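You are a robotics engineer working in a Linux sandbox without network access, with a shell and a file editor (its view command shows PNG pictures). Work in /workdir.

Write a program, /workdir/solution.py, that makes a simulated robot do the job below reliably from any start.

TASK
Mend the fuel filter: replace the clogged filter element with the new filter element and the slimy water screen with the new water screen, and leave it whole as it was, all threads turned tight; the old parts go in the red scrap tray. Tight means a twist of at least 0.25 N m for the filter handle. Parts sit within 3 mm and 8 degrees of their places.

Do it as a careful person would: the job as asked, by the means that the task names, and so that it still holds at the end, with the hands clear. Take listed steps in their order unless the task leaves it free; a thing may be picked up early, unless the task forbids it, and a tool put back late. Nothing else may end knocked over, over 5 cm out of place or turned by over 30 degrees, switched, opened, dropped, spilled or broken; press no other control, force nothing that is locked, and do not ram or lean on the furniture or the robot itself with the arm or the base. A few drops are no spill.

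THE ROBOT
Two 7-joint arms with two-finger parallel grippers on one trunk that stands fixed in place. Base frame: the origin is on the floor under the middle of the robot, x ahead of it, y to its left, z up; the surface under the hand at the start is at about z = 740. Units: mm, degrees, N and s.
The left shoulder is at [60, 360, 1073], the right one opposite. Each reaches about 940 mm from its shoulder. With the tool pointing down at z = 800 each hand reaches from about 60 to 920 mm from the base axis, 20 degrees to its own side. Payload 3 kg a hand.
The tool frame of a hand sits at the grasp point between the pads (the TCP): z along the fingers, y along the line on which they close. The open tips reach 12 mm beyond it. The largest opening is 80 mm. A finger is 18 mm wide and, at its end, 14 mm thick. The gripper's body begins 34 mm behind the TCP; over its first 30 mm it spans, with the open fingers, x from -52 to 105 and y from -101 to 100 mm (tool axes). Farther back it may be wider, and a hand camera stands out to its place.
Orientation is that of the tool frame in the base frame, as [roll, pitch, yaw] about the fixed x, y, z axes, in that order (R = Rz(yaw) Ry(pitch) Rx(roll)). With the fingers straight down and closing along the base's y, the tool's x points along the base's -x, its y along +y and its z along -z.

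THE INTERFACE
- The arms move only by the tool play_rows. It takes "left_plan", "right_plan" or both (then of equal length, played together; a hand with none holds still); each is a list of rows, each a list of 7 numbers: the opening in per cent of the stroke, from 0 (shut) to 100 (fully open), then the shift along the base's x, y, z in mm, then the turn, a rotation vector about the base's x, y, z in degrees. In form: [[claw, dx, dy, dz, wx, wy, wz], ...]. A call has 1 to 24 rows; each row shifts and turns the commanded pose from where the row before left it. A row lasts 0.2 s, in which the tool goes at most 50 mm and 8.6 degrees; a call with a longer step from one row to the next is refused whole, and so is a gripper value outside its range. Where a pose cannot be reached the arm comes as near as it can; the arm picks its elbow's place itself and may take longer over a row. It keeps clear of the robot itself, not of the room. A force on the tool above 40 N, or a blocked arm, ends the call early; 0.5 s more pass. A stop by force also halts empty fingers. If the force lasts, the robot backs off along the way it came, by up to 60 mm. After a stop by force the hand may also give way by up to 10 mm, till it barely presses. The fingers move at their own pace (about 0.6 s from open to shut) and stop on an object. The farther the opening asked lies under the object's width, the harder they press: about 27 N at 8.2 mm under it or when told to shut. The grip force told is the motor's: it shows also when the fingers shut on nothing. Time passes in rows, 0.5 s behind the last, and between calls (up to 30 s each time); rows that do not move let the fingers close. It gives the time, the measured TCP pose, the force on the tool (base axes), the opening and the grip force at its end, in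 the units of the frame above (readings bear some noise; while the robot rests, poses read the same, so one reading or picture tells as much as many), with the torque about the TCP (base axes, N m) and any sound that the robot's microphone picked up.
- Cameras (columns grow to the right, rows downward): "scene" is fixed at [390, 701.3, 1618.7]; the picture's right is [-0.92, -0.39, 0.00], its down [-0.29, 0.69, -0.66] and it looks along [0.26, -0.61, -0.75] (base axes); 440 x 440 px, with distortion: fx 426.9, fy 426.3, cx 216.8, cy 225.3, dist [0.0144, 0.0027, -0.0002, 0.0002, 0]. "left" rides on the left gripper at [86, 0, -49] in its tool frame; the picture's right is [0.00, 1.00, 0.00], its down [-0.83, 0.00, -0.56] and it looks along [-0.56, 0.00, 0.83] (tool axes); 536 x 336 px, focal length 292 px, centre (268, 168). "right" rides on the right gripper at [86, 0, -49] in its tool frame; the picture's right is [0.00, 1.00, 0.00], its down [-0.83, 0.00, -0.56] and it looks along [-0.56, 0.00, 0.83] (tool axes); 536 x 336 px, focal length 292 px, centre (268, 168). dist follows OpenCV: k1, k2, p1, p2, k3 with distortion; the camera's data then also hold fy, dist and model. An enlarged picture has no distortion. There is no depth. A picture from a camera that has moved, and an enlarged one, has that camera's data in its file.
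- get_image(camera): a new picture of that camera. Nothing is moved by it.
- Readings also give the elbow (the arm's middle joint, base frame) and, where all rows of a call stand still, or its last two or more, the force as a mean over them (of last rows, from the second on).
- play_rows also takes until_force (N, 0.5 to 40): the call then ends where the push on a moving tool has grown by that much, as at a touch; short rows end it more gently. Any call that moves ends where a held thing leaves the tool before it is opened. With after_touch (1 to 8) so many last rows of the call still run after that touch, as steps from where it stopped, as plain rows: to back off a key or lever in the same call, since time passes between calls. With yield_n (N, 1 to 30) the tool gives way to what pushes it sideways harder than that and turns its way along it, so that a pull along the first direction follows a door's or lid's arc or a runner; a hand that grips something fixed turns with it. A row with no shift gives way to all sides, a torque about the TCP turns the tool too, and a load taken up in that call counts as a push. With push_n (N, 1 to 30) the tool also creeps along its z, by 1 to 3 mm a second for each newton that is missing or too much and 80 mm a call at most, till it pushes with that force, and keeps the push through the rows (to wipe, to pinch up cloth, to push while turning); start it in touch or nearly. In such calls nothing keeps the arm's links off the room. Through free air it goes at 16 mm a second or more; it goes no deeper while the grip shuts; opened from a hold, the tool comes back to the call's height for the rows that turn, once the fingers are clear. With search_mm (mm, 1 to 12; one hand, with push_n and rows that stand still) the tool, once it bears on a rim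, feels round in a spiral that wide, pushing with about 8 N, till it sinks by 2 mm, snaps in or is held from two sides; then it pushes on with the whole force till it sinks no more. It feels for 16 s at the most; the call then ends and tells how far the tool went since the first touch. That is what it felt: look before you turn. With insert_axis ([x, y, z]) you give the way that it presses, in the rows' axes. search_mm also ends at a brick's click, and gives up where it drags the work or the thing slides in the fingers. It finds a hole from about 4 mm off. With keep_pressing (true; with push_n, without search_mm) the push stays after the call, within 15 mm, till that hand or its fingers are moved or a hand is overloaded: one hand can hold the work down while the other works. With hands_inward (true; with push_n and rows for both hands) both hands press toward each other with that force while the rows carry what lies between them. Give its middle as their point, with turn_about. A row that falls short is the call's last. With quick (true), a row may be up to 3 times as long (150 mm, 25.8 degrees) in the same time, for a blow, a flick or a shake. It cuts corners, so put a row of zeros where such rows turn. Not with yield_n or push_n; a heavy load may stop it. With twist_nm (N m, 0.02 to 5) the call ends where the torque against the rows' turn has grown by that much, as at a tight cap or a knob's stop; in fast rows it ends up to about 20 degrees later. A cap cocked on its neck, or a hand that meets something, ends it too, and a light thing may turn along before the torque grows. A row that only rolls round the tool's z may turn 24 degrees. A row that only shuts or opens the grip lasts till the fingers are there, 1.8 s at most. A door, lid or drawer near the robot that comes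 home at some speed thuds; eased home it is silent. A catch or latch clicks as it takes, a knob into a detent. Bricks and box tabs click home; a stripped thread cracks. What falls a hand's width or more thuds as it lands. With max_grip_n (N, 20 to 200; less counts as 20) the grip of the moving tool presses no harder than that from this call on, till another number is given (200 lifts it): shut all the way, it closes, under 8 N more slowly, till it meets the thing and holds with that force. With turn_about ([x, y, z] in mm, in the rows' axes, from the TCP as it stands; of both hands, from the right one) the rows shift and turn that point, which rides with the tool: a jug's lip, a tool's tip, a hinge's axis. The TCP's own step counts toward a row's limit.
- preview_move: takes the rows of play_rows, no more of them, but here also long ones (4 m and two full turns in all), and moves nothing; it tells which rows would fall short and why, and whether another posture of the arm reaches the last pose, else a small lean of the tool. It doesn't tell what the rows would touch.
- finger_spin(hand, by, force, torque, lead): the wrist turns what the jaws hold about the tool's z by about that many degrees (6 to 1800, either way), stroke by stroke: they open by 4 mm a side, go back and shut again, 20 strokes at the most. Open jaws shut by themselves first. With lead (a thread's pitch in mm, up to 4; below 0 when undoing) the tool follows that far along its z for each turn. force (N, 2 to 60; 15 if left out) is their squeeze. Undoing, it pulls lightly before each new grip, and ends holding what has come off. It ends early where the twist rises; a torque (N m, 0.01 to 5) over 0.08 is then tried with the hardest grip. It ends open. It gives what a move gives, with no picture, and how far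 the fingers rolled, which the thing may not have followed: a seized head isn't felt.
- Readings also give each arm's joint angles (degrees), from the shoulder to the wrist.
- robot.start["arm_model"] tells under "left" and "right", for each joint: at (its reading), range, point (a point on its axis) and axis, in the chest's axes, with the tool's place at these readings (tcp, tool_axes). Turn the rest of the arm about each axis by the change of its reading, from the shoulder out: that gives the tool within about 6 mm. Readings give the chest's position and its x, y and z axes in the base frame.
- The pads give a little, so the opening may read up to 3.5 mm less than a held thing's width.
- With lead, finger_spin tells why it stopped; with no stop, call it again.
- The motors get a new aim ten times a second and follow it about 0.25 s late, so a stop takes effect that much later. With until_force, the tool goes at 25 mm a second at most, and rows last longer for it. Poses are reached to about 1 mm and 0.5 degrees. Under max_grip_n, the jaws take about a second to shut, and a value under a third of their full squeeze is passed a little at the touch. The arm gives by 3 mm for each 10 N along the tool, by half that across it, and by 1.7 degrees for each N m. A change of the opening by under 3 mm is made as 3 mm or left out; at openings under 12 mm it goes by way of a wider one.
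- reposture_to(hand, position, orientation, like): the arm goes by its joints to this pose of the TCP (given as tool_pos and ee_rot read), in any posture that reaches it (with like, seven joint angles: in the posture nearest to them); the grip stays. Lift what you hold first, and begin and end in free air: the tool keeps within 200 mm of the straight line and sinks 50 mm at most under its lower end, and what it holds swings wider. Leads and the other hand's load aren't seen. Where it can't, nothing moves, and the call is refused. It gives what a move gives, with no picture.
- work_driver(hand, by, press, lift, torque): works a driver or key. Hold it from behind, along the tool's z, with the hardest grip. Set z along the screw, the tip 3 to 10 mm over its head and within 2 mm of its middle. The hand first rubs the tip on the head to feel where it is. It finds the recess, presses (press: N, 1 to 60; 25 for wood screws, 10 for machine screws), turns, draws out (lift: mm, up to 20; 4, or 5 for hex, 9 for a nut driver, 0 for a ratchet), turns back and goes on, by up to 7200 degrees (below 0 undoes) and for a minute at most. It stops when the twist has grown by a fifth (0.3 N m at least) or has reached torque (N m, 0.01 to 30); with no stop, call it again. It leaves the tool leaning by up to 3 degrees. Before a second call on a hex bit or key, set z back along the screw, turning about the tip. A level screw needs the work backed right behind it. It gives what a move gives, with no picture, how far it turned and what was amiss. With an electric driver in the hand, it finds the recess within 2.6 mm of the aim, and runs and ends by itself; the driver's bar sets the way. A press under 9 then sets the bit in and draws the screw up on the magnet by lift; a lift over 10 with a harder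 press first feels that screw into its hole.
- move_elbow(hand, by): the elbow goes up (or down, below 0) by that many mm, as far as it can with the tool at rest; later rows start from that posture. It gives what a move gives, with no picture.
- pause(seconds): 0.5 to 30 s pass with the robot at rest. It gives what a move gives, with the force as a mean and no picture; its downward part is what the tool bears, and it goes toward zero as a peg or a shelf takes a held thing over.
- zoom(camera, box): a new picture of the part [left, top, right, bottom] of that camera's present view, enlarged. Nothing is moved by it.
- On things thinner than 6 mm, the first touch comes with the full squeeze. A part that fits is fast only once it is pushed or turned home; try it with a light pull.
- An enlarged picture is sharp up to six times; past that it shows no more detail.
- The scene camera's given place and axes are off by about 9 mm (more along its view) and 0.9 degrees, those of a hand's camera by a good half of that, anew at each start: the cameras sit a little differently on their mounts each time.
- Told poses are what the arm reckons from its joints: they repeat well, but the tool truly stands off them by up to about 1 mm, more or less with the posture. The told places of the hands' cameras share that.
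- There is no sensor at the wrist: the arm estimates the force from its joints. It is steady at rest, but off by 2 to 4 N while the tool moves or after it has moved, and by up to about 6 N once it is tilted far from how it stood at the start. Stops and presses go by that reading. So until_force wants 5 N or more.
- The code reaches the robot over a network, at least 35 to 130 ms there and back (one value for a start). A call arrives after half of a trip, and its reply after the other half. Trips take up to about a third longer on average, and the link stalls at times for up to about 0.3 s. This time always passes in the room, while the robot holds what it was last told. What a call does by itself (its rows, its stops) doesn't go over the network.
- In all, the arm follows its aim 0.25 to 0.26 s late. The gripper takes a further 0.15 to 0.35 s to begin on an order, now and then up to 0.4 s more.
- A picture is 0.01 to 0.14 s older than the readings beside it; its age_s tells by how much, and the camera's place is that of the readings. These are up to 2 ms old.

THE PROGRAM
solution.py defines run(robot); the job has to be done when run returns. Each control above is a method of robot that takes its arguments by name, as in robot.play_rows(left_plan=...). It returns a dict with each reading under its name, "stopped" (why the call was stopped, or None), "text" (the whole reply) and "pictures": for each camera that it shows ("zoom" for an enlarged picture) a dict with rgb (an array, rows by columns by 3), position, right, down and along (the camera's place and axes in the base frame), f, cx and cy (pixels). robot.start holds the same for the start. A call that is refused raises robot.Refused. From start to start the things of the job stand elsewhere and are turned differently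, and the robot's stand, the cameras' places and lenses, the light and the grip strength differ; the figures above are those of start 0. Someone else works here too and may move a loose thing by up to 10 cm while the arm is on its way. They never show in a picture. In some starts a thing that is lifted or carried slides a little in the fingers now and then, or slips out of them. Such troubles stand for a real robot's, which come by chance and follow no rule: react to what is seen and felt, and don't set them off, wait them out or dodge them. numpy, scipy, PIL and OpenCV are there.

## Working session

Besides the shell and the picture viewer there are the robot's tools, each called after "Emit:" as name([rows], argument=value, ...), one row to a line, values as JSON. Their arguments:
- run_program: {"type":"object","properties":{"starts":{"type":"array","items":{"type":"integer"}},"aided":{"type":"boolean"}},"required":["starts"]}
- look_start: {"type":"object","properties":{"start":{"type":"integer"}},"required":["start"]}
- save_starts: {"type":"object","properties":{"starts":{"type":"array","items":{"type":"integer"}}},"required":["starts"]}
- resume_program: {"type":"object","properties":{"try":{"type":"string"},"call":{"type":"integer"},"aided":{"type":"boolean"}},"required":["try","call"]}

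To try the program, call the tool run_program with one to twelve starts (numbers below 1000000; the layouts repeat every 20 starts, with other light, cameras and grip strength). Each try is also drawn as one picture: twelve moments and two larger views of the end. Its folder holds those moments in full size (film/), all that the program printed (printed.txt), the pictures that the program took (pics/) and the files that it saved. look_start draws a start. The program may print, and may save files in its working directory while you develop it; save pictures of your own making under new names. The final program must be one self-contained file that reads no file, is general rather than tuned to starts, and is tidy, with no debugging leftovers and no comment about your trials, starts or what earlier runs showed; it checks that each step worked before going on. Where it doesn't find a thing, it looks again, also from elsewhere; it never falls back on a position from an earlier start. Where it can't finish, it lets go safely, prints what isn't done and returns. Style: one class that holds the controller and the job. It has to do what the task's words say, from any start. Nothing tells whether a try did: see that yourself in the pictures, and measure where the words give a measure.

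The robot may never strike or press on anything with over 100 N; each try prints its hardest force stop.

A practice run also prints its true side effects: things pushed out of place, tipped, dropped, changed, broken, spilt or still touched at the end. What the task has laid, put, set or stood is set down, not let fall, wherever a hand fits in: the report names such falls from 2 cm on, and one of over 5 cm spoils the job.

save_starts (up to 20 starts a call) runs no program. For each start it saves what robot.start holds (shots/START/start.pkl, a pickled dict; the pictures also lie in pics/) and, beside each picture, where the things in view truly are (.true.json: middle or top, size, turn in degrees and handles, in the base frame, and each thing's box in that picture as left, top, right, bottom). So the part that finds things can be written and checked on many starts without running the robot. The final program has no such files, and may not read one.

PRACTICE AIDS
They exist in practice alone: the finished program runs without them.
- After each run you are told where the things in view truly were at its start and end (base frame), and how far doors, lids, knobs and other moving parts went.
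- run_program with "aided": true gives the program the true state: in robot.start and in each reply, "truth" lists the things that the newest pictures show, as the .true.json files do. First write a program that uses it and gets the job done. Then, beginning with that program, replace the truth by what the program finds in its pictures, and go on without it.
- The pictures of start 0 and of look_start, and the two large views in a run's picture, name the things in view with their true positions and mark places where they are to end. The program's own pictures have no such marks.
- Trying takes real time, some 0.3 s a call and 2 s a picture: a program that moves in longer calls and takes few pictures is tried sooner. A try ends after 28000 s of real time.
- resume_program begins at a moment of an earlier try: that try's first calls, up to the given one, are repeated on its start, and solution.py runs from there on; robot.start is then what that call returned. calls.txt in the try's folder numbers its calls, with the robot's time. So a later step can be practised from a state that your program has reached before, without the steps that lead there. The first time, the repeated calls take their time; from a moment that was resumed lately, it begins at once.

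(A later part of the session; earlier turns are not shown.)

```bash
cd /workdir && cat src/c_vision.py src/d_arms.py
```

```text
# --------------------------------------------------------------------------------------------- vision

ON_TABLE = [8, 8, 0.1, 0.03, 0.03, 10]
ON_POST = [0.5, 0.5, 4, 0.3, 0.3, 10]
IN_HAND = [1.5, 0.5, 1.5, 0.15, 1.5, 0.5]


def ramp(value, low, high):
    return np.clip((value - low) / (high - low), 0, 1)


def log_colours(picture):
    """Blueness, redness and lightness of every pixel, as logarithms."""
    red, green, blue = np.moveaxis(np.log(cv2.GaussianBlur(picture["rgb"].astype(np.float32), (0, 0), 1) + 8), -1, 0)
    return np.stack([blue - red, red - green, green])


def table_tone(picture):
    """The colour of the blue table, as this camera renders it."""
    colours = log_colours(picture)
    return np.median(colours[:, colours[0] >= np.percentile(colours[0], 65)], axis=1)


def make_view(hand, tool, picture, tone, mount, blinds):
    """A picture with its camera, its colour classes and the solids that ride in front of the lens."""
    camera = shift(*picture["position"])
    camera[:3, :3] = Rotation.from_matrix(np.c_[picture["right"], picture["down"], picture["along"]]).as_matrix()
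    red, green, blue = np.moveaxis(picture["rgb"].astype(np.float32), -1, 0)
    image = np.dstack([(red + green + blue) / 3, 1.5 * (blue - red), 1.5 * green - 0.75 * (red + blue)])
    blueness, redness, light = log_colours(picture) - tone[:, None, None]
    around = cv2.medianBlur(np.uint8(np.clip(128 + 60 * light[::4, ::4], 0, 255)), 21).astype(np.float32)
    contrast = light - (cv2.resize(around, light.shape[::-1]) - 128) / 60
    warmth = -blueness - redness
    is_red = ramp(redness - warmth, 0.12, 0.3) * ramp(redness, 0.3, 0.45)
    foreign = ramp(-blueness, 0.16, 0.3) * (1 - is_red)
    colours = dict(foreign=foreign, red=is_red, plain=1 - foreign - is_red,
                   yellow=ramp(warmth, 0.42, 0.65) * ramp(light, -1.3, -0.9),
                   white=foreign * ramp(-warmth, -0.6, -0.45) * ramp(light, -0.3, 0.1),
                   dark=np.maximum(foreign, ramp(-contrast, 0.6, 0.9) * (1 - is_red)) * ramp(-light, -0.3, 0.1),
                   steel=np.maximum(ramp(-blueness, 0.1, 0.22), ramp(np.abs(contrast), 0.25, 0.5)) * (1 - is_red))
    return Record(hand=hand, tool=tool, camera=camera @ mount, centre=np.array([picture["cx"], picture["cy"]]) - 0.5,
                  f=picture["f"], image=image, colours=colours, blinds=blinds, blurred={})


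def project(view, points, camera=None):
    """The pixels of points; points behind the lens land far outside the picture."""
    camera = view.camera if camera is None else camera
    local = (points - camera[:3, 3]) @ camera[:3, :3]
    return np.where(local[..., 2:] > 20, view.centre + view.f * local[..., :2] / np.maximum(local[..., 2:], 20), -1e4)


def in_picture(view, pixels, border=2):
    return ((pixels >= border) & (pixels <= np.array(view.image.shape[1::-1]) - 1 - border)).all(-1)


def pick(image, pixels):
    """The image's values at the nearest pixels."""
    column, row = np.moveaxis(np.rint(pixels).astype(int), -1, 0)
    return image[np.clip(row, 0, image.shape[0] - 1), np.clip(column, 0, image.shape[1] - 1)]


def blurred(view, sigma):
    if sigma not in view.blurred:
        view.blurred[sigma] = cv2.GaussianBlur(view.image, (0, 0), sigma)
    return view.blurred[sigma]


def in_sight(view, points, others):
    return in_picture(view, project(view, points)) & ~hidden(view.blinds + others, points, view.camera[:3, 3], 0.5)


def share_seen(view, model, pose, others):
    return in_sight(view, apply(pose, model.cloud), others).mean()


def seen_enough(views, model, pose, others):
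    """1 if a view shows nearly all of a thing, else less."""
    return ramp(max(share_seen(view, model, pose, others) for view in views), 0, 0.85)


def pixels_per_mm(view, point):
    return view.f / np.linalg.norm(point - view.camera[:3, 3])


def seen_outline(view, shape, others, spacing):
    """The shape's outline in a view, some pixels apart: points, their pixels and the normals in the picture."""
    points, ways = outline(shape, view.camera[:3, 3], spacing / pixels_per_mm(view, shape[0].frame[:3, 3]))
    seen = in_sight(view, points, others)
    points, ways = points[seen], ways[seen]
    pixels = project(view, points)
    ahead = project(view, points + 0.1 * ways) - pixels
    return points, pixels, ahead[:, ::-1] * [1, -1] / (np.linalg.norm(ahead, axis=1, keepdims=True) + 1e-9)


def find_edges(view, pixels, normals, reach):
    """How far along each normal the likeliest edge lies, and how clear it is (0 to 1)."""
    offsets = np.arange(-reach - 1.5, reach + 1.6, 0.5)
    tangents = normals[:, ::-1] * [1, -1]
    spots = (pixels[:, None, None] + offsets[:, None, None] * normals[:, None, None]
             + np.array([-1.0, 1.0])[:, None] * tangents[:, None, None])
    image = blurred(view, 0.7)
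    values = np.stack([map_coordinates(image[..., c], [spots[..., 1], spots[..., 0]], order=1, mode="nearest")
                       for c in range(3)], -1)
    profile = values.mean(2)
    across = np.linalg.norm(profile[:, 2:] - profile[:, :-2], axis=-1)
    clutter = np.linalg.norm(values[:, 2:-2, 1] - values[:, 2:-2, 0], axis=-1) / 2
    before, here, after = across[:, :-2], across[:, 1:-1], across[:, 2:]
    clear = ramp(here - clutter, 1.5, 8) * (here >= before) * (here > after)
    best = np.argmax(clear * here ** 0.3 * np.exp(-0.5 * (offsets[2:-2] / reach) ** 2), 1)
    before, here, after, clear = (a[np.arange(len(best)), best] for a in (before, here, after, clear))
    fine = np.clip(0.25 * (after - before) / np.maximum(2 * here - before - after, 1e-6), -0.25, 0.25)
    return offsets[2:-2][best] + fine, clear


def refine(targets, spread, others):
    """The state, of about the given spread, that brings shapes onto the edges in views.

    A target is a view, a shape and a function that gives the shape's pose in that view for a state.
    """
    state, prior = np.zeros(len(spread)), 1 / np.array(spread, float) ** 2
    for reach in (5, 3, 2):
        parts = []
        for view, shape, pose_for in targets:
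            now = pose_for(state)
            nudges = np.array([pose_for(state + 0.01 * unit) for unit in np.eye(len(state))]) @ inverse(now)
            points, pixels, normals = seen_outline(view, placed(shape, now), others, 3)
            offsets, clear = find_edges(view, pixels, normals, reach)
            slopes = ((project(view, apply(nudges, points)) - pixels) * normals).sum(-1) / 0.01
            parts.append(np.vstack([slopes, offsets, clear * min(2, 100 / max(len(points), 1))]))
        slopes, (offsets, weights) = np.split(np.hstack(parts), [-2])
        step = np.zeros(len(state))
        for _ in range(5):
            weighted = slopes * weights / (1 + (3 * (step @ slopes - offsets) / reach) ** 2)
            step = np.linalg.solve(weighted @ slopes.T + np.diag(prior), weighted @ offsets - prior * state)
        state += step
    return state


def fit(views, shape, pose, spread, others):
    """Moves a shape onto the edges in the views, by about `spread` (three shifts and three turns)."""
    return moved(pose, refine([(view, shape, functools.partial(moved, pose)) for view in views], spread, others))


def seen_marks(shape, eye):
    """For each colour of a shape, the points of that colour that face the eye."""
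    marks = {}
    for solid in shape:
        if solid.colour:
            marks.setdefault(solid.colour, []).append(apply(solid.frame, solid.marks))
    marks = {colour: np.vstack(points) for colour, points in marks.items()}
    return {colour: points[~hidden(shape, points, eye)] for colour, points in marks.items()}


def likeness(views, shape, others, slack, shifts=np.zeros((1, 3))):
    """For each shift of a shape, how well the views show its edges, to `slack` mm, and its colours (0 to 1)."""
    edges, colours = [np.zeros((len(shifts), 6))], {}
    for view in views:
        reach = max(1.5, slack * pixels_per_mm(view, shape[0].frame[:3, 3]))
        image = blurred(view, max(0.7, round(reach / 3)))
        points, _, normals = seen_outline(view, shape, others, 2 * reach)
        pixels = project(view, points + shifts[:, None])
        across, clutter = (np.linalg.norm(pick(image, pixels + way) - pick(image, pixels - way), axis=-1)
                           for way in (reach * normals, reach * normals[:, ::-1] * [1, -1]))
        edges.append(ramp(across - 1.5 * clutter, 4, 18))
        for colour, points in seen_marks(shape, view.camera[:3, 3]).items():
            pixels = project(view, points[in_sight(view, points, others)] + shifts[:, None])
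            colours.setdefault(colour, [np.full((len(shifts), 2), 0.4)]).append(pick(view.colours[colour], pixels))
    shares = [np.hstack(values).mean(1) for values in colours.values()]
    return np.hstack(edges).mean(1) * np.prod(shares, 0) ** (1 / len(shares))


def best_shift(views, shape, poses, others, slack, shifts):
    """The best likeness and pose out of some poses, each tried at all the shifts."""
    scores = np.array([likeness(views, placed(shape, pose), others, slack, shifts) for pose in poses])
    which, where = np.unravel_index(scores.argmax(), scores.shape)
    return scores.max(), shift(*shifts[where]) @ poses[which]


def match(views, model, shape, poses, shifts, spread, others):
    """The best score (about 1 for a right fit) and pose of a shape, out of some poses and shifts, refined."""
    coarse = np.linalg.norm(shifts[0] - shifts[1]) if len(shifts) > 1 else 0
    starts = {}
    for pose in poses:
        starts.setdefault(round(tilt_of(pose) / 30), []).append(best_shift(views, shape, [pose], others, coarse, shifts))
    results = []
    for _, pose in itertools.chain(*(sorted(group, key=score_of)[-2:] for group in starts.values())):
        step = coarse
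        while step > 3.5:
            step /= 2
            swing = min(6, np.degrees(3 * step / model.size))
            tries = [moved(pose, np.array([0, 0, 0, 0, 0, k * swing])) for k in range(-3, 4)]
            pose = best_shift(views, shape, tries, others, step / 2, lattice(step / 2, 3 * step, 3 * step))[1]
        pose = fit(views, shape, pose, spread, others)
        results.append((likeness(views, placed(shape, pose), others, 1)[0] / model.good, pose))
    return max(results, key=score_of)


def score_of(result):
    return result[0]


def uncovered(view, solids):
    """A mask of the pixels that none of the solids covers, with a rim of zeros."""
    mask = np.pad(np.ones(np.array(view.image.shape[:2]) - 2, np.float32), 1)
    for solid in view.blinds + solids:
        pixels = project(view, apply(solid.frame, solid.marks + 3 * np.sign(solid.marks)))
        pixels = pixels[(np.abs(pixels) < 5e3).all(1)]
        if len(pixels):
            cv2.fillConvexPoly(mask, cv2.convexHull(np.int32(pixels)), 0)
    return mask


def bare_table(views, height, margin):
    """Points of the table top that have nothing but bare table within the margin."""
    grid = lattice(10, 500, 750) + [720, 0, height]
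    bare = np.max([pick(view.colours["plain"] * uncovered(view, []), project(view, grid)) for view in views], 0)
    bare = cv2.medianBlur(np.uint8(bare > 0.5).reshape(-1, 151), 3)
    labels = cv2.connectedComponents(np.uint8(cv2.distanceTransform(np.pad(bare, 1), cv2.DIST_L2, 5) > margin / 10))[1]
    labels = labels[1:-1, 1:-1].ravel()
    sizes = np.bincount(labels)
    return grid[(labels > 0) & (sizes[labels] >= 0.2 * sizes[1:].max(initial=0))]


def likely_places(views, model, shape, height, others, count):
    """Poses on the table where the views show the shape's colours on plain ground, the best first."""
    table = bare_table(views, height, 30)
    if not len(table):
        return []
    inside = np.maximum(np.ptp(table, axis=0)[:2] / 2 + 30 - model.size / 5, 0)
    spots = lattice(model.grain, *inside) + (table.min(0) + table.max(0)) / 2
    masks = [uncovered(view, others) for view in views]
    eye = np.mean([view.camera[:3, 3] for view in views], 0) - spots.mean(0)

    def evidence(colour, points, where, neutral):
        points = points[::len(points) // 30 + 1] + where[:, None]
        pixels = [project(view, points) for view in views]
        seen = np.array([pick(mask, p) for mask, p in zip(masks, pixels)])
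        shown = np.array([pick(view.colours[colour], p) for view, p in zip(views, pixels)])
        return (seen * (shown - neutral)).mean(2).sum(0) / (seen.mean(2).sum(0) + 0.3)

    def score(pose, where):
        solids = placed(shape, pose)
        marks = {colour: points for colour, points in seen_marks(solids, eye).items() if len(points)}
        ground = lattice(model.grain, model.size, model.size)
        room = np.min([distance(solid, ground) for solid in solids], 0) / model.grain
        ground = ground[(room > 0.9) & (room < 2) & ~hidden(solids, ground, eye, model.grain)]
        around = [evidence(colour, ground, where, 0) for colour in {"foreign", *marks} - {"dark", "steel"}]
        return np.mean([evidence(*mark, where, 0.35) for mark in marks.items()], 0) - 0.7 * np.max(around, 0)

    spots = spots[evidence("plain", model.middle * [[0.2], [1], [1.8]], spots, 0.8) < 0]
    poses = [resting(model, attitude, (0, 0, 0)) for attitude in attitudes(model, 20)]
    scores = np.array([score(pose, spots) for pose in poses])
    nearby, results = lattice(model.grain / 2, model.grain, model.grain), []
    for index in best_apart(spots, np.where(scores.max(0) > 0, -scores.max(0), np.inf), 3 * model.grain, 40):
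        tries = [shift(*spots[index]) @ poses[k] for k in np.argsort(-scores[:, index])[:3]]
        edges, pose = best_shift(views, shape, tries, others, model.grain / 2, nearby)
        results.append((edges * (scores[:, index].max() + 0.2) * seen_enough(views, model, pose, others), pose))
    places = np.array([middle_of(model, pose) for _, pose in results])
    return [results[i][1] for i in best_apart(places, [-score for score, _ in results], 3 * model.grain, count)]


def remounted(view, mount):
    return Record(**dict(vars(view), camera=view.camera @ mount))


def from_tool(view, blinds):
    """The view in the frame of the hand that carries its camera."""
    return Record(**dict(vars(view), camera=inverse(view.tool) @ view.camera, blinds=blinds))


def calibrate(views, shape, pose):
    """The filter's pose and each camera's error on its mount, from views that show the filter and the open pads."""
    mounts = {}
    for hand in SIDES:
        own = [from_tool(view, []) for view in views if view.hand == hand]
        shifts = lattice(2, 14, 14, 24) @ LENS[:3, :3].T
        pads = match(own, MODELS[SPRING], PAD_FACES, [np.eye(4)], shifts, [2, 2, 2, 0.5, 0.05, 0.5], [])[1]
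        mounts[hand] = inverse(own[0].camera) @ inverse(pads) @ own[0].camera
    score = 0
    for _ in range(2):
        now = [remounted(view, mounts[view.hand]) for view in views]
        score, pose = match(now, MODELS[FILTER], shape, [pose], lattice(4, 24, 24) if not score else lattice(1), ON_TABLE, [])

        def errors(state):
            return dict(zip(SIDES, map(motion, state[6:].reshape(-1, 6))))

        def filter_for(view, state):
            return view.camera @ inverse(view.camera @ errors(state)[view.hand]) @ moved(pose, state[:6])

        def pads_for(view, state):
            return view.camera @ inverse(view.camera @ errors(state)[view.hand])

        targets = [(view, shape, functools.partial(filter_for, view)) for view in now]
        targets += [(own, PAD_FACES, functools.partial(pads_for, own)) for own in (from_tool(view, []) for view in now)]
        state = refine(targets, ON_TABLE + [3, 3, 3, 0.5, 0.5, 0.5] * len(SIDES), [])
        pose, mounts = moved(pose, state[:6]), {hand: mounts[hand] @ errors(state)[hand] for hand in SIDES}
    return score, pose, mounts


# ----------------------------------------------------------------------------------------------- arms

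POSTURES = np.array([[q1, 35, q3, 95, q5, 60, q7] for q1, q3 in ((10, 10), (35, -25)) for q5 in (-100, 0, 100)
                     for q7 in (-150, -45, 60)], float)
TURN_WEIGHT = 3.5


def make_arm(start, hand):
    model = start["arm_model"][hand]
    chest = shift(*start["chest position"])
    chest[:3, :3] = Rotation.from_matrix(np.transpose(start["chest axes"])).as_matrix()
    tool = shift(*model["tcp"])
    tool[:3, :3] = Rotation.from_matrix(np.transpose(model["tool_axes"])).as_matrix()
    points, axes = np.array(model["point"]), np.array(model["axis"])
    axes /= np.linalg.norm(axes, axis=1, keepdims=True)
    twists = np.zeros((len(axes), 4, 4))
    twists[:, :3, :3] = [np.cross(np.eye(3), axis) for axis in axes]
    twists[:, :3, 3] = np.cross(points, axes)
    return Record(chest=chest, tool=tool, points=points, axes=axes, twists=twists, at=np.array(model["at"]),
                  limits=np.transpose(model["range"]) + [[4], [-4]])


def forward(arm, joints):
    """For rows of joint angles: the tool's poses, and points on and directions of the joints' axes."""
    pose = np.tile(arm.chest, (len(joints), 1, 1))
    points, axes = [], []
    for point, axis, twist, angle in zip(arm.points, arm.axes, arm.twists, np.radians(joints - arm.at).T):
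        points.append(pose[:, :3, :3] @ point + pose[:, :3, 3])
        axes.append(pose[:, :3, :3] @ axis)
        angle = angle[:, None, None]
        pose = pose @ (np.eye(4) + np.sin(angle) * twist + (1 - np.cos(angle)) * (twist @ twist))
    return pose @ arm.tool, np.stack(points, 1), np.stack(axes, 1)


def solve(arm, goals, joints, solids, rounds):
    """Joint angles for the goals, found from the given ones, and how awkward they are (infinite if no good)."""
    for done in range(rounds + 1):
        pose, points, axes = forward(arm, joints)
        error = difference(pose, goals) * np.repeat([1, TURN_WEIGHT], 3)
        if done == rounds or np.abs(error).max() < 0.5:
            break
        slopes = np.dstack([np.radians(np.cross(axes, pose[:, None, :3, 3] - points)), TURN_WEIGHT * axes])
        step = (slopes @ np.linalg.solve(slopes.swapaxes(1, 2) @ slopes + 0.05 * np.eye(6), error[..., None]))[..., 0]
        joints = np.clip(joints + step / np.maximum(1, np.abs(step).max(1, keepdims=True) / 30), *arm.limits)
    forearm = np.linspace(points[:, 3], points[:, 4], 6)
    room = np.min([distance(solid, forearm) for solid in solids], (0, 1))
    near_limit = np.maximum(25 - np.minimum(joints - arm.limits[0], arm.limits[1] - joints), 0)
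    strain = ((near_limit ** 2).sum(1) + np.maximum(65 - joints[:, 3], 0) ** 2) / 20
    strain += np.maximum(1200 - points[:, 3, 2], 0) / 10 + np.maximum(110 - room, 0) / 3
    return joints, np.where((np.abs(error).max(1) < 2) & (room > 75), strain, np.inf)


def postures_for(arm, goals, solids):
    """For each goal, joint angles from every starting posture and how awkward they are."""
    joints, strain = solve(arm, np.repeat(goals, len(POSTURES), 0), np.tile(POSTURES, (len(goals), 1)), solids, 14)
    return joints.reshape(len(goals), len(POSTURES), -1), strain.reshape(len(goals), -1)


def follow(arm, way, joints, solids):
    """The joint angles at the end of a way, for rows of angles at its start, and the worst strain on it."""
    worst = np.zeros(len(joints))
    for goal in along(way, 70, 15):
        joints, strain = solve(arm, goal, joints, solids, 5)
        worst = np.maximum(worst, strain)
        if np.isinf(worst).all():
            break
    return joints, worst


def route(start, end, cloud, solids):
    """The lowest way up, across and down that keeps the cloud out of the solids, or None."""
    ends = start[2, 3], end[2, 3]
    for height in np.arange(min(ends), max(ends) + 250, 30):
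        across = [at_height(start, max(ends[0], height)), at_height(end, max(ends[1], height))]
        if not collides(cloud, along(across, 20, 8), solids).any():
            return [start] + across + [end]
    return None


def backed(tool):
    """The tool drawn back along its fingers, to where its camera faces the place that it left."""
    return tool @ shift(z=-80)


def high_up(hand, tool):
    """A pose with the tool's orientation, well above the things on the hand's own side."""
    pose = tool.copy()
    pose[:3, 3] = np.array([420, 300 * SIDES[hand], 1360]) + WRIST * tool[:3, 2]
    return pose


def stand_off(tool):
    """Where a leaning hand waits before it goes over the post, so that its load does not hide it."""
    return shift(*-80 * tool[:2, 2]) @ tool


def turning_cost(start, end):
    return 0.15 * np.linalg.norm(difference(start, end)[3:])


def off_post(model, tool, height):
    """The tool's way with a part from a height on the post up to where the part is clear of it.

    A part that sits too deep for the tool's lean is taken at a flatter one, and it swivels between the pads
    near the top of the post, which holds it upright.
    """
    clear = shift(z=POST_TOP + 14 - height) @ tool
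    if model.seat_lean is None:
        return [tool, clear]
    flat = tool @ turn(y=model.seat_lean - (180 - tilt_of(tool)))
    rise = shift(z=POST_TOP - 40 - height)
    return [flat, rise @ flat, rise @ tool, clear]


def grasp_pose(grip, azimuth):
    return shift(z=grip.level) @ turn(z=azimuth) @ turn(y=-grip.lean) @ turn(x=180)
```

```bash
cd /workdir && sed -n 1,400p src/e_job.py
```

```text
# ------------------------------------------------------------------------------------------------ job

STACK = [OLD_SCREEN, OLD_ELEMENT, SPRING, COVER, HANDLE]
STEPS = [(HANDLE, ASIDE), (COVER, ASIDE), (SPRING, ASIDE), (OLD_ELEMENT, TRAY), (OLD_SCREEN, TRAY),
         (NEW_SCREEN, POST), (NEW_ELEMENT, POST), (SPRING, POST), (COVER, POST), (HANDLE, POST)]
DOWN = turn(y=180)
# Where the left hand looks from, as a step from its home; the right hand mirrors it.
LOOKOUTS = np.array([[0, 0, 0, 0, 0, 0], [120, -60, 30, 0, -14, 0], [220, -100, -40, 0, 10, 0],
                     [-40, -80, 0, 0, 22, 0], [200, 120, -40, 0, 0, -50], [100, -130, -40, 0, 0, 35]], float)
SURE, LIKELY = 0.8, 0.45
SEATED = 2.5
TIGHT = 0.75
ATTEMPTS = 8
STROKES = 24


class FilterMender:
    """The controller of both arms and the job that they do.  A step that fails raises RuntimeError."""

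    def __init__(self, robot):
        self.robot, self.state = robot, dict(robot.start)
        self.arms = {hand: make_arm(robot.start, hand) for hand in SIDES}
        self.tones = {hand: table_tone(robot.start["pictures"][hand]) for hand in SIDES}
        self.mounts = dict.fromkeys(SIDES, np.eye(4))
        self.openings = dict.fromkeys(SIDES, 80)
        self.mistakes = {name: [] for name in MODELS}
        self.poses, self.views, self.held = {}, [], None
        self.stirred = self.screwed = True

    # ------------------------------------------------------------------------------------------ moving

    def call(self, control, **arguments):
        try:
            reply = getattr(self.robot, control)(**arguments)
        except self.robot.Refused as refusal:
            raise RuntimeError(f"{control} was refused: {refusal}") from refusal
        self.state.update(reply)
        self.stirred |= control in ("play_rows", "reposture_to")
        return reply

    def tool(self, hand):
        pose = shift(*self.state[f"{hand}_tool_pos"])
        pose[:3, :3] = Rotation.from_euler("xyz", self.state[f"{hand}_ee_rot"], degrees=True).as_matrix()
        return pose

    def width(self, hand):
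        return self.state[f"{hand}_gripper_width"]

    def rows(self, hand, steps):
        return {f"{hand}_plan": [[self.openings[hand] / 0.8, *map(float, step)] for step in steps]}

    def play(self, hand, steps, **options):
        """Plays steps from the hand's present pose; True if they all ran."""
        for first in range(0, len(steps), 24):
            stopped = self.call("play_rows", **self.rows(hand, steps[first:first + 24]), **options)["stopped"]
            if self.held and self.held.hand == hand and self.width(hand) < self.held.grip.width - 6:
                name, self.held = self.held.name, None
                raise RuntimeError(f"the {name} is not in the fingers")
            if stopped:
                return False
        return True

    def steps_to(self, hand, goal, mm, degrees):
        poses = along([self.tool(hand), goal], mm, degrees)
        return difference(poses[:-1], poses[1:])

    def move(self, hand, *way):
        """Goes through free air, coming to rest at every pose of the way."""
        for goal in way:
            if np.abs(difference(self.tool(hand), goal)).max() < 2.5:
                continue
            done = self.play(hand, self.steps_to(hand, goal, 30 if self.held else 45, 8))
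            if not done or gap(self.tool(hand), goal) > 8:
                raise RuntimeError(f"the {hand} hand did not get through: {self.state['stopped']}")

    def settle(self, hand, goal):
        """Goes to a pose and trims the error that the arm is left with."""
        self.move(hand, goal)
        for _ in range(3):
            if np.abs(difference(self.tool(hand), goal)).max() > 0.4:
                self.play(hand, self.steps_to(hand, goal, 5, 2))

    def feel(self, hand, goal, force, mm):
        """Goes slowly toward a pose until something pushes back; returns how far short of it that leaves the tool."""
        self.play(hand, self.steps_to(hand, goal, mm, 2), until_force=force)
        return gap(self.tool(hand), goal)

    def spin(self, hand, angle, on_thread, **options):
        """Rolls an upright tool about the post, rising or sinking with the thread if it turns the handle."""
        count = int(np.ceil(abs(angle) / (15 if on_thread else 22)))
        return self.play(hand, [np.array([0, 0, on_thread * PITCH / 360, 0, 0, 1]) * angle / count] * count, **options)

    def set_jaws(self, hand, opening):
        self.openings[hand] = opening
        self.play(hand, np.zeros((1, 6)))

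    def pinch(self, hand, name, grip):
        """Closes on a part, no farther than the full squeeze needs, and checks its width."""
        self.set_jaws(hand, grip.width - 10)
        if abs(self.width(hand) - grip.width) > 4:
            self.set_jaws(hand, opening_for(grip))
            self.poses.pop(name, None)
            raise RuntimeError(f"the fingers missed the {name}")

    def reposture(self, hand, pose, joints):
        """Goes to a pose by the joints; True if the robot found a way."""
        angles = Rotation.from_matrix(pose[:3, :3]).as_euler("xyz", degrees=True)
        with contextlib.suppress(RuntimeError):
            self.call("reposture_to", hand=hand, position=pose[:3, 3].tolist(), orientation=angles.tolist(),
                      like=[float(angle) for angle in joints])
        return np.abs(difference(self.tool(hand), pose)).max() < 8

    def reaches(self, hand, way):
        poses = np.array([self.tool(hand), *way])
        steps = [step for step in difference(poses[:-1], poses[1:]) if np.abs(step).max() > 0.5]
        return "fall short" not in self.call("preview_move", **self.rows(hand, steps))["text"]

    def go_home(self, hand):
        """Takes an empty hand up and back to where it overlooks the table."""
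        if self.width(hand) > self.openings[hand] + 3:
            self.set_jaws(hand, min(80, self.width(hand) + 22))
        tool, home = self.tool(hand), high_up(hand, DOWN)
        top = high_up(hand, tool)
        if tool[2, 3] < top[2, 3] - 50:
            way = route(tool, top, hand_cloud(80), self.obstacles(hand, None, 10))
            for goal in way or [at_height(tool, top[2, 3]), top]:
                if gap(self.tool(hand), goal) > 3:
                    self.play(hand, self.steps_to(hand, goal, 45, 8))
        if self.openings[hand] < 80:
            self.set_jaws(hand, 80)
        joints = self.robot.start[f"{hand}_joint angles"]
        if np.abs(difference(self.tool(hand), home)).max() > 3 and not self.reposture(hand, home, joints):
            unwind = joints[-1] - self.state[f"{hand}_joint angles"][-1]
            for _ in range(2):
                self.play(hand, self.steps_to(hand, self.tool(hand) @ turn(z=unwind / 2), 45, 8))
            if not self.reposture(hand, home, joints):
                self.move(hand, home)

    # ------------------------------------------------------------------------------------------ seeing

    def solids(self, *but):
        return [solid for name, pose in self.poses.items() if name not in but
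                for solid in placed(MODELS[name].shape, pose)]

    def seat(self, name):
        return self.poses[FILTER] @ shift(z=MODELS[name].seat)

    def on_post(self, name):
        x, y, z = (inverse(self.poses[FILTER]) @ self.poses[name])[:3, 3]
        return name == FILTER or (np.hypot(x, y) < 8 and z > 30)

    def assembly(self):
        """The filter with the parts that are on it, as one shape, and the solids of all other things."""
        names = [name for name in self.poses if self.on_post(name)]
        shape = self.solids(*(name for name in self.poses if name not in names))
        return placed(shape, inverse(self.poses[FILTER])), self.solids(*names)

    def look(self, hand, part=None):
        """A view from a hand's camera, or of a part of its picture."""
        if part is None:
            picture = self.call("get_image", camera=hand)["pictures"][hand]
        else:
            picture = self.call("zoom", camera=hand, box=part)["pictures"]["zoom"]
        blinds = [solid for side in SIDES
                  for solid in placed(fingers(self.width(side)) + HAND_BODY * (side != hand), self.tool(side))]
        if self.held:
            blinds += placed(MODELS[self.held.name].shape, self.tool(self.held.hand) @ self.held.pose)
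        return make_view(hand, self.tool(hand), picture, self.tones[hand], self.mounts[hand], blinds)

    def look_closely(self, hand):
        """A view that is taken once the arm has stopped swaying."""
        self.call("pause", seconds=0.5)
        return self.look(hand)

    def look_from(self, lookout):
        """Takes both hands to a lookout, and pictures there unless the robot has not stirred since the last."""
        for hand, side in SIDES.items():
            self.move(hand, moved(high_up(hand, DOWN), lookout * [1, side, 1, side, 1, side]))
        if self.stirred:
            self.views, self.stirred = [self.look(hand) for hand in SIDES], False

    def enlarged(self, name, pose):
        """Views of the place of a thing, as much enlarged as is of use."""
        model, views = MODELS[name], []
        middle = middle_of(model, pose)
        for view in self.views:
            if share_seen(view, model, pose, self.solids(name)) < 0.25:
                continue
            frame = np.array(view.image.shape[1::-1])
            scale = min(1.9, 300 / model.size) / pixels_per_mm(view, middle)
            size = frame / min(scale, 6)
            corner = np.clip(project(view, middle) - size / 2, 0, frame - size)
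            views.append(view if scale < 1.5 else self.look(view.hand, [round(c) for c in (*corner, *corner + size)]))
        return views

    def post_guess(self, name, pose):
        centred = at_height(self.seat(name), pose[2, 3])
        return [centred @ attitude for attitude in attitudes(MODELS[name], 10, (0,))], lattice(3, z=9), ON_POST

    def guesses(self, name):
        """Where a thing may be, the likeliest first: poses, shifts to try on them and the play for a fit."""
        model, height = MODELS[name], self.poses[FILTER][2, 3]
        if name in self.poses and not self.on_post(name):
            yield [self.poses[name]], lattice(3, 9, 9), ON_TABLE
        if model.seat and not self.is_at(HANDLE, POST):
            yield self.post_guess(name, self.seat(name))
        others = self.solids(name, *[TRAY] * bool(model.seat))
        for pose in likely_places(self.views, model, model.shape, height, others, 4):
            spot = np.r_[middle_of(model, pose)[:2], height]
            spot[2] += TRAY_FLOOR * (name != TRAY and self.in_tray(spot))
            yield ([resting(model, attitude, spot) for attitude in attitudes(model, 15)],
                   lattice(model.grain / 2, 1.5 * model.grain, 1.5 * model.grain), ON_TABLE)

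    def note(self, name, pose):
        """Keeps a thing's pose.  The post centres a part on it, and one that is nearly down is down."""
        self.poses[name] = pose
        if self.on_post(name):
            seat = self.seat(name)
            height = pose[2, 3] if pose[2, 3] > seat[2, 3] + SEATED else seat[2, 3]
            self.poses[name] = at_height(seat, height) @ turn(z=rolled(seat, pose))

    def recognise(self, name, views, guess):
        model = MODELS[name]
        return match(views, model, model.shape, *guess, self.solids(name)) if views else (0, guess[0][0])

    def spot_thing(self, name):
        """The best score and pose for a thing in the present views.  Places that have deceived count for less."""
        results = [(0, None)]
        for guess in self.guesses(name):
            score, pose = self.recognise(name, self.enlarged(name, guess[0][0]), guess)
            score *= seen_enough(self.views, MODELS[name], pose, self.solids(name))
            doubts = sum(gap(pose, wrong) < 15 for wrong in self.mistakes[name])
            results.append((score * 0.7 ** doubts, pose))
            if results[-1][0] >= SURE:
                break
        return max(results, key=score_of)

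    def find(self, name, lookouts=LOOKOUTS):
        """Looks for a thing from one place after another; True if it was found."""
        score, pose = 0, None
        for lookout in lookouts:
            self.look_from(lookout)
            score, pose = max((score, pose), self.spot_thing(name), key=score_of)
            if score >= SURE:
                break
        self.look_from(LOOKOUTS[0])
        if score >= LIKELY:
            self.note(name, pose)
        return score >= LIKELY

    def survey(self, wanted):
        """Follows up whatever has left its place on the table, and finds the wanted part if it is lost."""
        self.look_from(LOOKOUTS[0])
        for name in [name for name in self.poses if not self.on_post(name)]:
            model = MODELS[name]
            if likeness(self.views, placed(model.shape, self.poses[name]), self.solids(name), 3) < LIKELY * model.good:
                score, pose = self.spot_thing(name)
                if score >= SURE:
                    self.note(name, pose)
        if wanted not in self.poses and not self.find(wanted):
            raise RuntimeError(f"the {wanted} is nowhere to be seen")

    def sight_filter(self, shape):
        """Finds the filter roughly, from above."""
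        model = MODELS[FILTER]
        for lookout in LOOKOUTS:
            self.look_from(lookout)
            for pose in likely_places(self.views, model, shape, TABLE_HEIGHT, [], 3):
                view = max(self.views, key=lambda v: share_seen(v, model, pose, []))
                score, pose = match([view], model, shape, [pose @ a for a in attitudes(model, 20)],
                                    lattice(6, 18, 18), ON_TABLE, [])
                if score >= LIKELY:
                    return at_height(pose, TABLE_HEIGHT)
        raise RuntimeError("the filter is nowhere to be seen")

    def measure_filter(self):
        """Views the filter from close by and from all sides, which also tells how the cameras sit on the hands."""
        shape = MODELS[FILTER].shape + placed(MODELS[HANDLE].shape[:1], shift(z=MODELS[HANDLE].seat))
        shape += [solid for name in STACK[:-1] for solid in placed(MODELS[name].shape, shift(z=MODELS[name].seat))]
        rough, views = self.sight_filter(shape), []
        for hand in SIDES:
            for heading, lean, away in ((90, 18, 255), (0, 12, 330), (0, 30, 230), (-60, 18, 255)):
                lens = shift(*middle_of(MODELS[FILTER], rough)) @ turn(y=-lean) @ turn(z=heading) @ turn(y=146)
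                self.play(hand, self.steps_to(hand, lens @ shift(z=-away) @ inverse(LENS), 45, 8))
                views.append(self.look_closely(hand))
            self.go_home(hand)
        score, pose, mounts = calibrate(views, shape, rough)
        if score < LIKELY:
            raise RuntimeError("the filter could not be measured")
        self.poses[FILTER], self.mounts = pose, mounts
        self.poses.update({name: self.seat(name) for name in STACK})

    def sight_post(self, view):
        """The shift from where the filter is known to stand to where this hand, in this posture, sees it."""
        shape, others = self.assembly()
        pose = fit([view], shape, self.poses[FILTER], [2, 2, 0.1, 0.01, 0.01, 0.05], others)
        return shift(*(pose - self.poses[FILTER])[:2, 3])

    def sight_part(self, name, view):
        """Takes a close look at a thing that ought to be right before the hand."""
        pose = self.poses[name]
        guess = self.post_guess(name, pose) if self.on_post(name) else ([pose], lattice(3, 15, 15), ON_TABLE)
        score, seen = self.recognise(name, [view], guess)
        if score < LIKELY:
            self.mistakes[name].append(self.poses.pop(name))
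            raise RuntimeError(f"the {name} is not where it was expected")
        self.note(name, seen)

    def sight_held(self, view):
        """Measures how the held part lies between the pads; True if that is about as it was thought."""
        held, model = self.held, MODELS[self.held.name]
        own = from_tool(view, fingers(self.width(held.hand)))
        shape = placed(model.shape, held.pose)
        stayed = match([own], model, shape, [np.eye(4)], lattice(2, 2, 0, 2), IN_HAND, [])
        slid = match([own], model, shape, [turn(y=angle) for angle in range(-30, 31, 6)], lattice(3, 12, 0, 12),
                     IN_HAND, [])
        score, change = slid if slid[0] > 1.15 * stayed[0] else stayed
        if score >= 0.6 * LIKELY:
            held.pose = change @ held.pose
        return score < 0.6 * LIKELY or np.abs(difference(np.eye(4), change)).max() < 6

    def in_tray(self, point):
        return TRAY in self.poses and (np.abs(apply(inverse(self.poses[TRAY]), point[None])) < [90, 60, 45]).all()

    def is_at(self, name, place):
        if name not in self.poses:
            return False
        pose = self.poses[name]
        if place == POST:
            return self.on_post(name) and gap(pose, self.seat(name)) < SEATED + THREAD_LENGTH * (name == HANDLE)
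        return self.in_tray(middle_of(MODELS[name], pose)) if place == TRAY else not self.on_post(name)

    # ---------------------------------------------------------------------------------------- planning

    def obstacles(self, hand, part, margin=0):
        """What a hand must not touch, but for one part.  The filter is known best and gets the least room."""
        solids = placed(HAND_BODY, high_up(next(side for side in SIDES if side != hand), DOWN), 25)
        solids.append(box((0, 1500), (-900, 900), (0, TABLE_HEIGHT + 2 + margin)))
        for name in self.poses.keys() - {part}:
            room = 0 if self.on_post(name) else {TRAY: 4, LEAFLET: 15}.get(name, 7)
            solids += placed(MODELS[name].shape, self.poses[name], room + margin)
        return solids

    def spots(self, hand, name, place):
        """Points where a part can be stood, and their costs."""
        base = self.poses[FILTER]
        if place == POST:
            return self.seat(name)[None, :3, 3], np.zeros(1)
        if place == TRAY:
            inside = lattice(1, 2, 1) * [27, 24, 0] + [0, 0, TRAY_FLOOR]
            spots, others = apply(self.poses[TRAY], inside), self.solids(name, TRAY)
            costs, least = np.abs(inside[:, :2]) @ [-0.2, 0.3], 38
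        else:
            lanes = [box((0, 280), (-70, 70), (0, 50), shift(*base[:3, 3]) @ turn(z=way)) for way in (-120, 120)]
            spots, others = bare_table(self.views, base[2, 3], 70), self.solids(name) + lanes
            costs, least = 0.05 * np.linalg.norm(spots[:, :2] - high_up(hand, DOWN)[:2, 3], axis=1), 50
        room = np.min([distance(solid, spots + [0, 0, 15]) for solid in others], 0)
        costs += 0.4 * np.maximum(120 - room, 0) + 0.12 * np.linalg.norm(spots - base[:3, 3], axis=1)
        chosen = best_apart(spots, np.where(room > least, costs, np.inf), 20 if place == TRAY else 60, 8)
        return spots[chosen], costs[chosen]

    def clear_and_in_reach(self, hand, grip, ways, solids):
        """Those of the ways whose beginning the open hand can get to, with the postures for it and a cost."""
        for back in (0, 35, 80):
            poses = [way[0] @ shift(z=-back) for way in ways]
            hits = collides(hand_cloud(opening_for(grip)), poses, solids) if ways else []
            ways = [way for way, hit in zip(ways, hits) if not hit]
        postures = postures_for(self.arms[hand], np.array(ways)[:, 0], solids) if ways else ()
        return [Record(way=way, joints=joints[np.isfinite(strain)], cost=strain.min())
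                for way, joints, strain in zip(ways, *postures) if np.isfinite(strain).any()]

    def take_offs(self, hand, name, grip, spin):
        """Ways from where a part is pinched up into free air, or else round the post by `spin`."""
        model, pose = MODELS[name], self.poses[name]
        tools = [pose @ grasp_pose(grip, azimuth) for azimuth in grip.azimuths]
        tools = [tool for tool in tools if abs(tool[2, 1]) < 0.13 and tool[2, 2] < -0.3]
        if spin:
            ways = [[tool @ turn(z=-angle) for angle in np.linspace(0, spin, 4)] for tool in tools]
        elif self.on_post(name):
            ways = [off_post(model, tool, pose[2, 3] - self.poses[FILTER][2, 3]) for tool in tools]
        else:
            ways = [[tool, shift(z=45) @ tool] for tool in tools]
        return self.clear_and_in_reach(hand, grip, ways, self.obstacles(hand, name) + placed(model.shape, pose))

    def set_downs(self, held, place):
        """Ways to stand a held part; each leads from the place upward.  One held upside down is laid on its side."""
        model, solids, ends = MODELS[held.name], self.obstacles(held.hand, held.name), []
        tilts = (0,) if abs(held.grip.lean) < 90 else (model.tilts[1], -model.tilts[1])
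        tools = [resting(model, turn(z=heading) @ turn(*tilt * held.pose[1, :3]), (0, 0, 0)) @ inverse(held.pose)
                 for tilt in tilts for heading in ALL_ROUND]
        for spot, cost in zip(*self.spots(held.hand, held.name, place)):
            downs = [shift(*spot) @ tool for tool in tools if tool[2, 2] < -0.3]
            ways = [off_post(model, down, model.seat) if place == POST else [down, shift(z=45) @ down] for down in downs]
            ends += [Record(way=end.way, cost=end.cost + cost)
                     for end in self.clear_and_in_reach(held.hand, held.grip, ways, solids)]
        return ends

    def carries(self, held, start, ends, place):
        """Routes from a pose to some set-downs, the cheapest first."""
        cloud = np.vstack([hand_cloud(held.grip.width), apply(held.pose, MODELS[held.name].cloud)])
```

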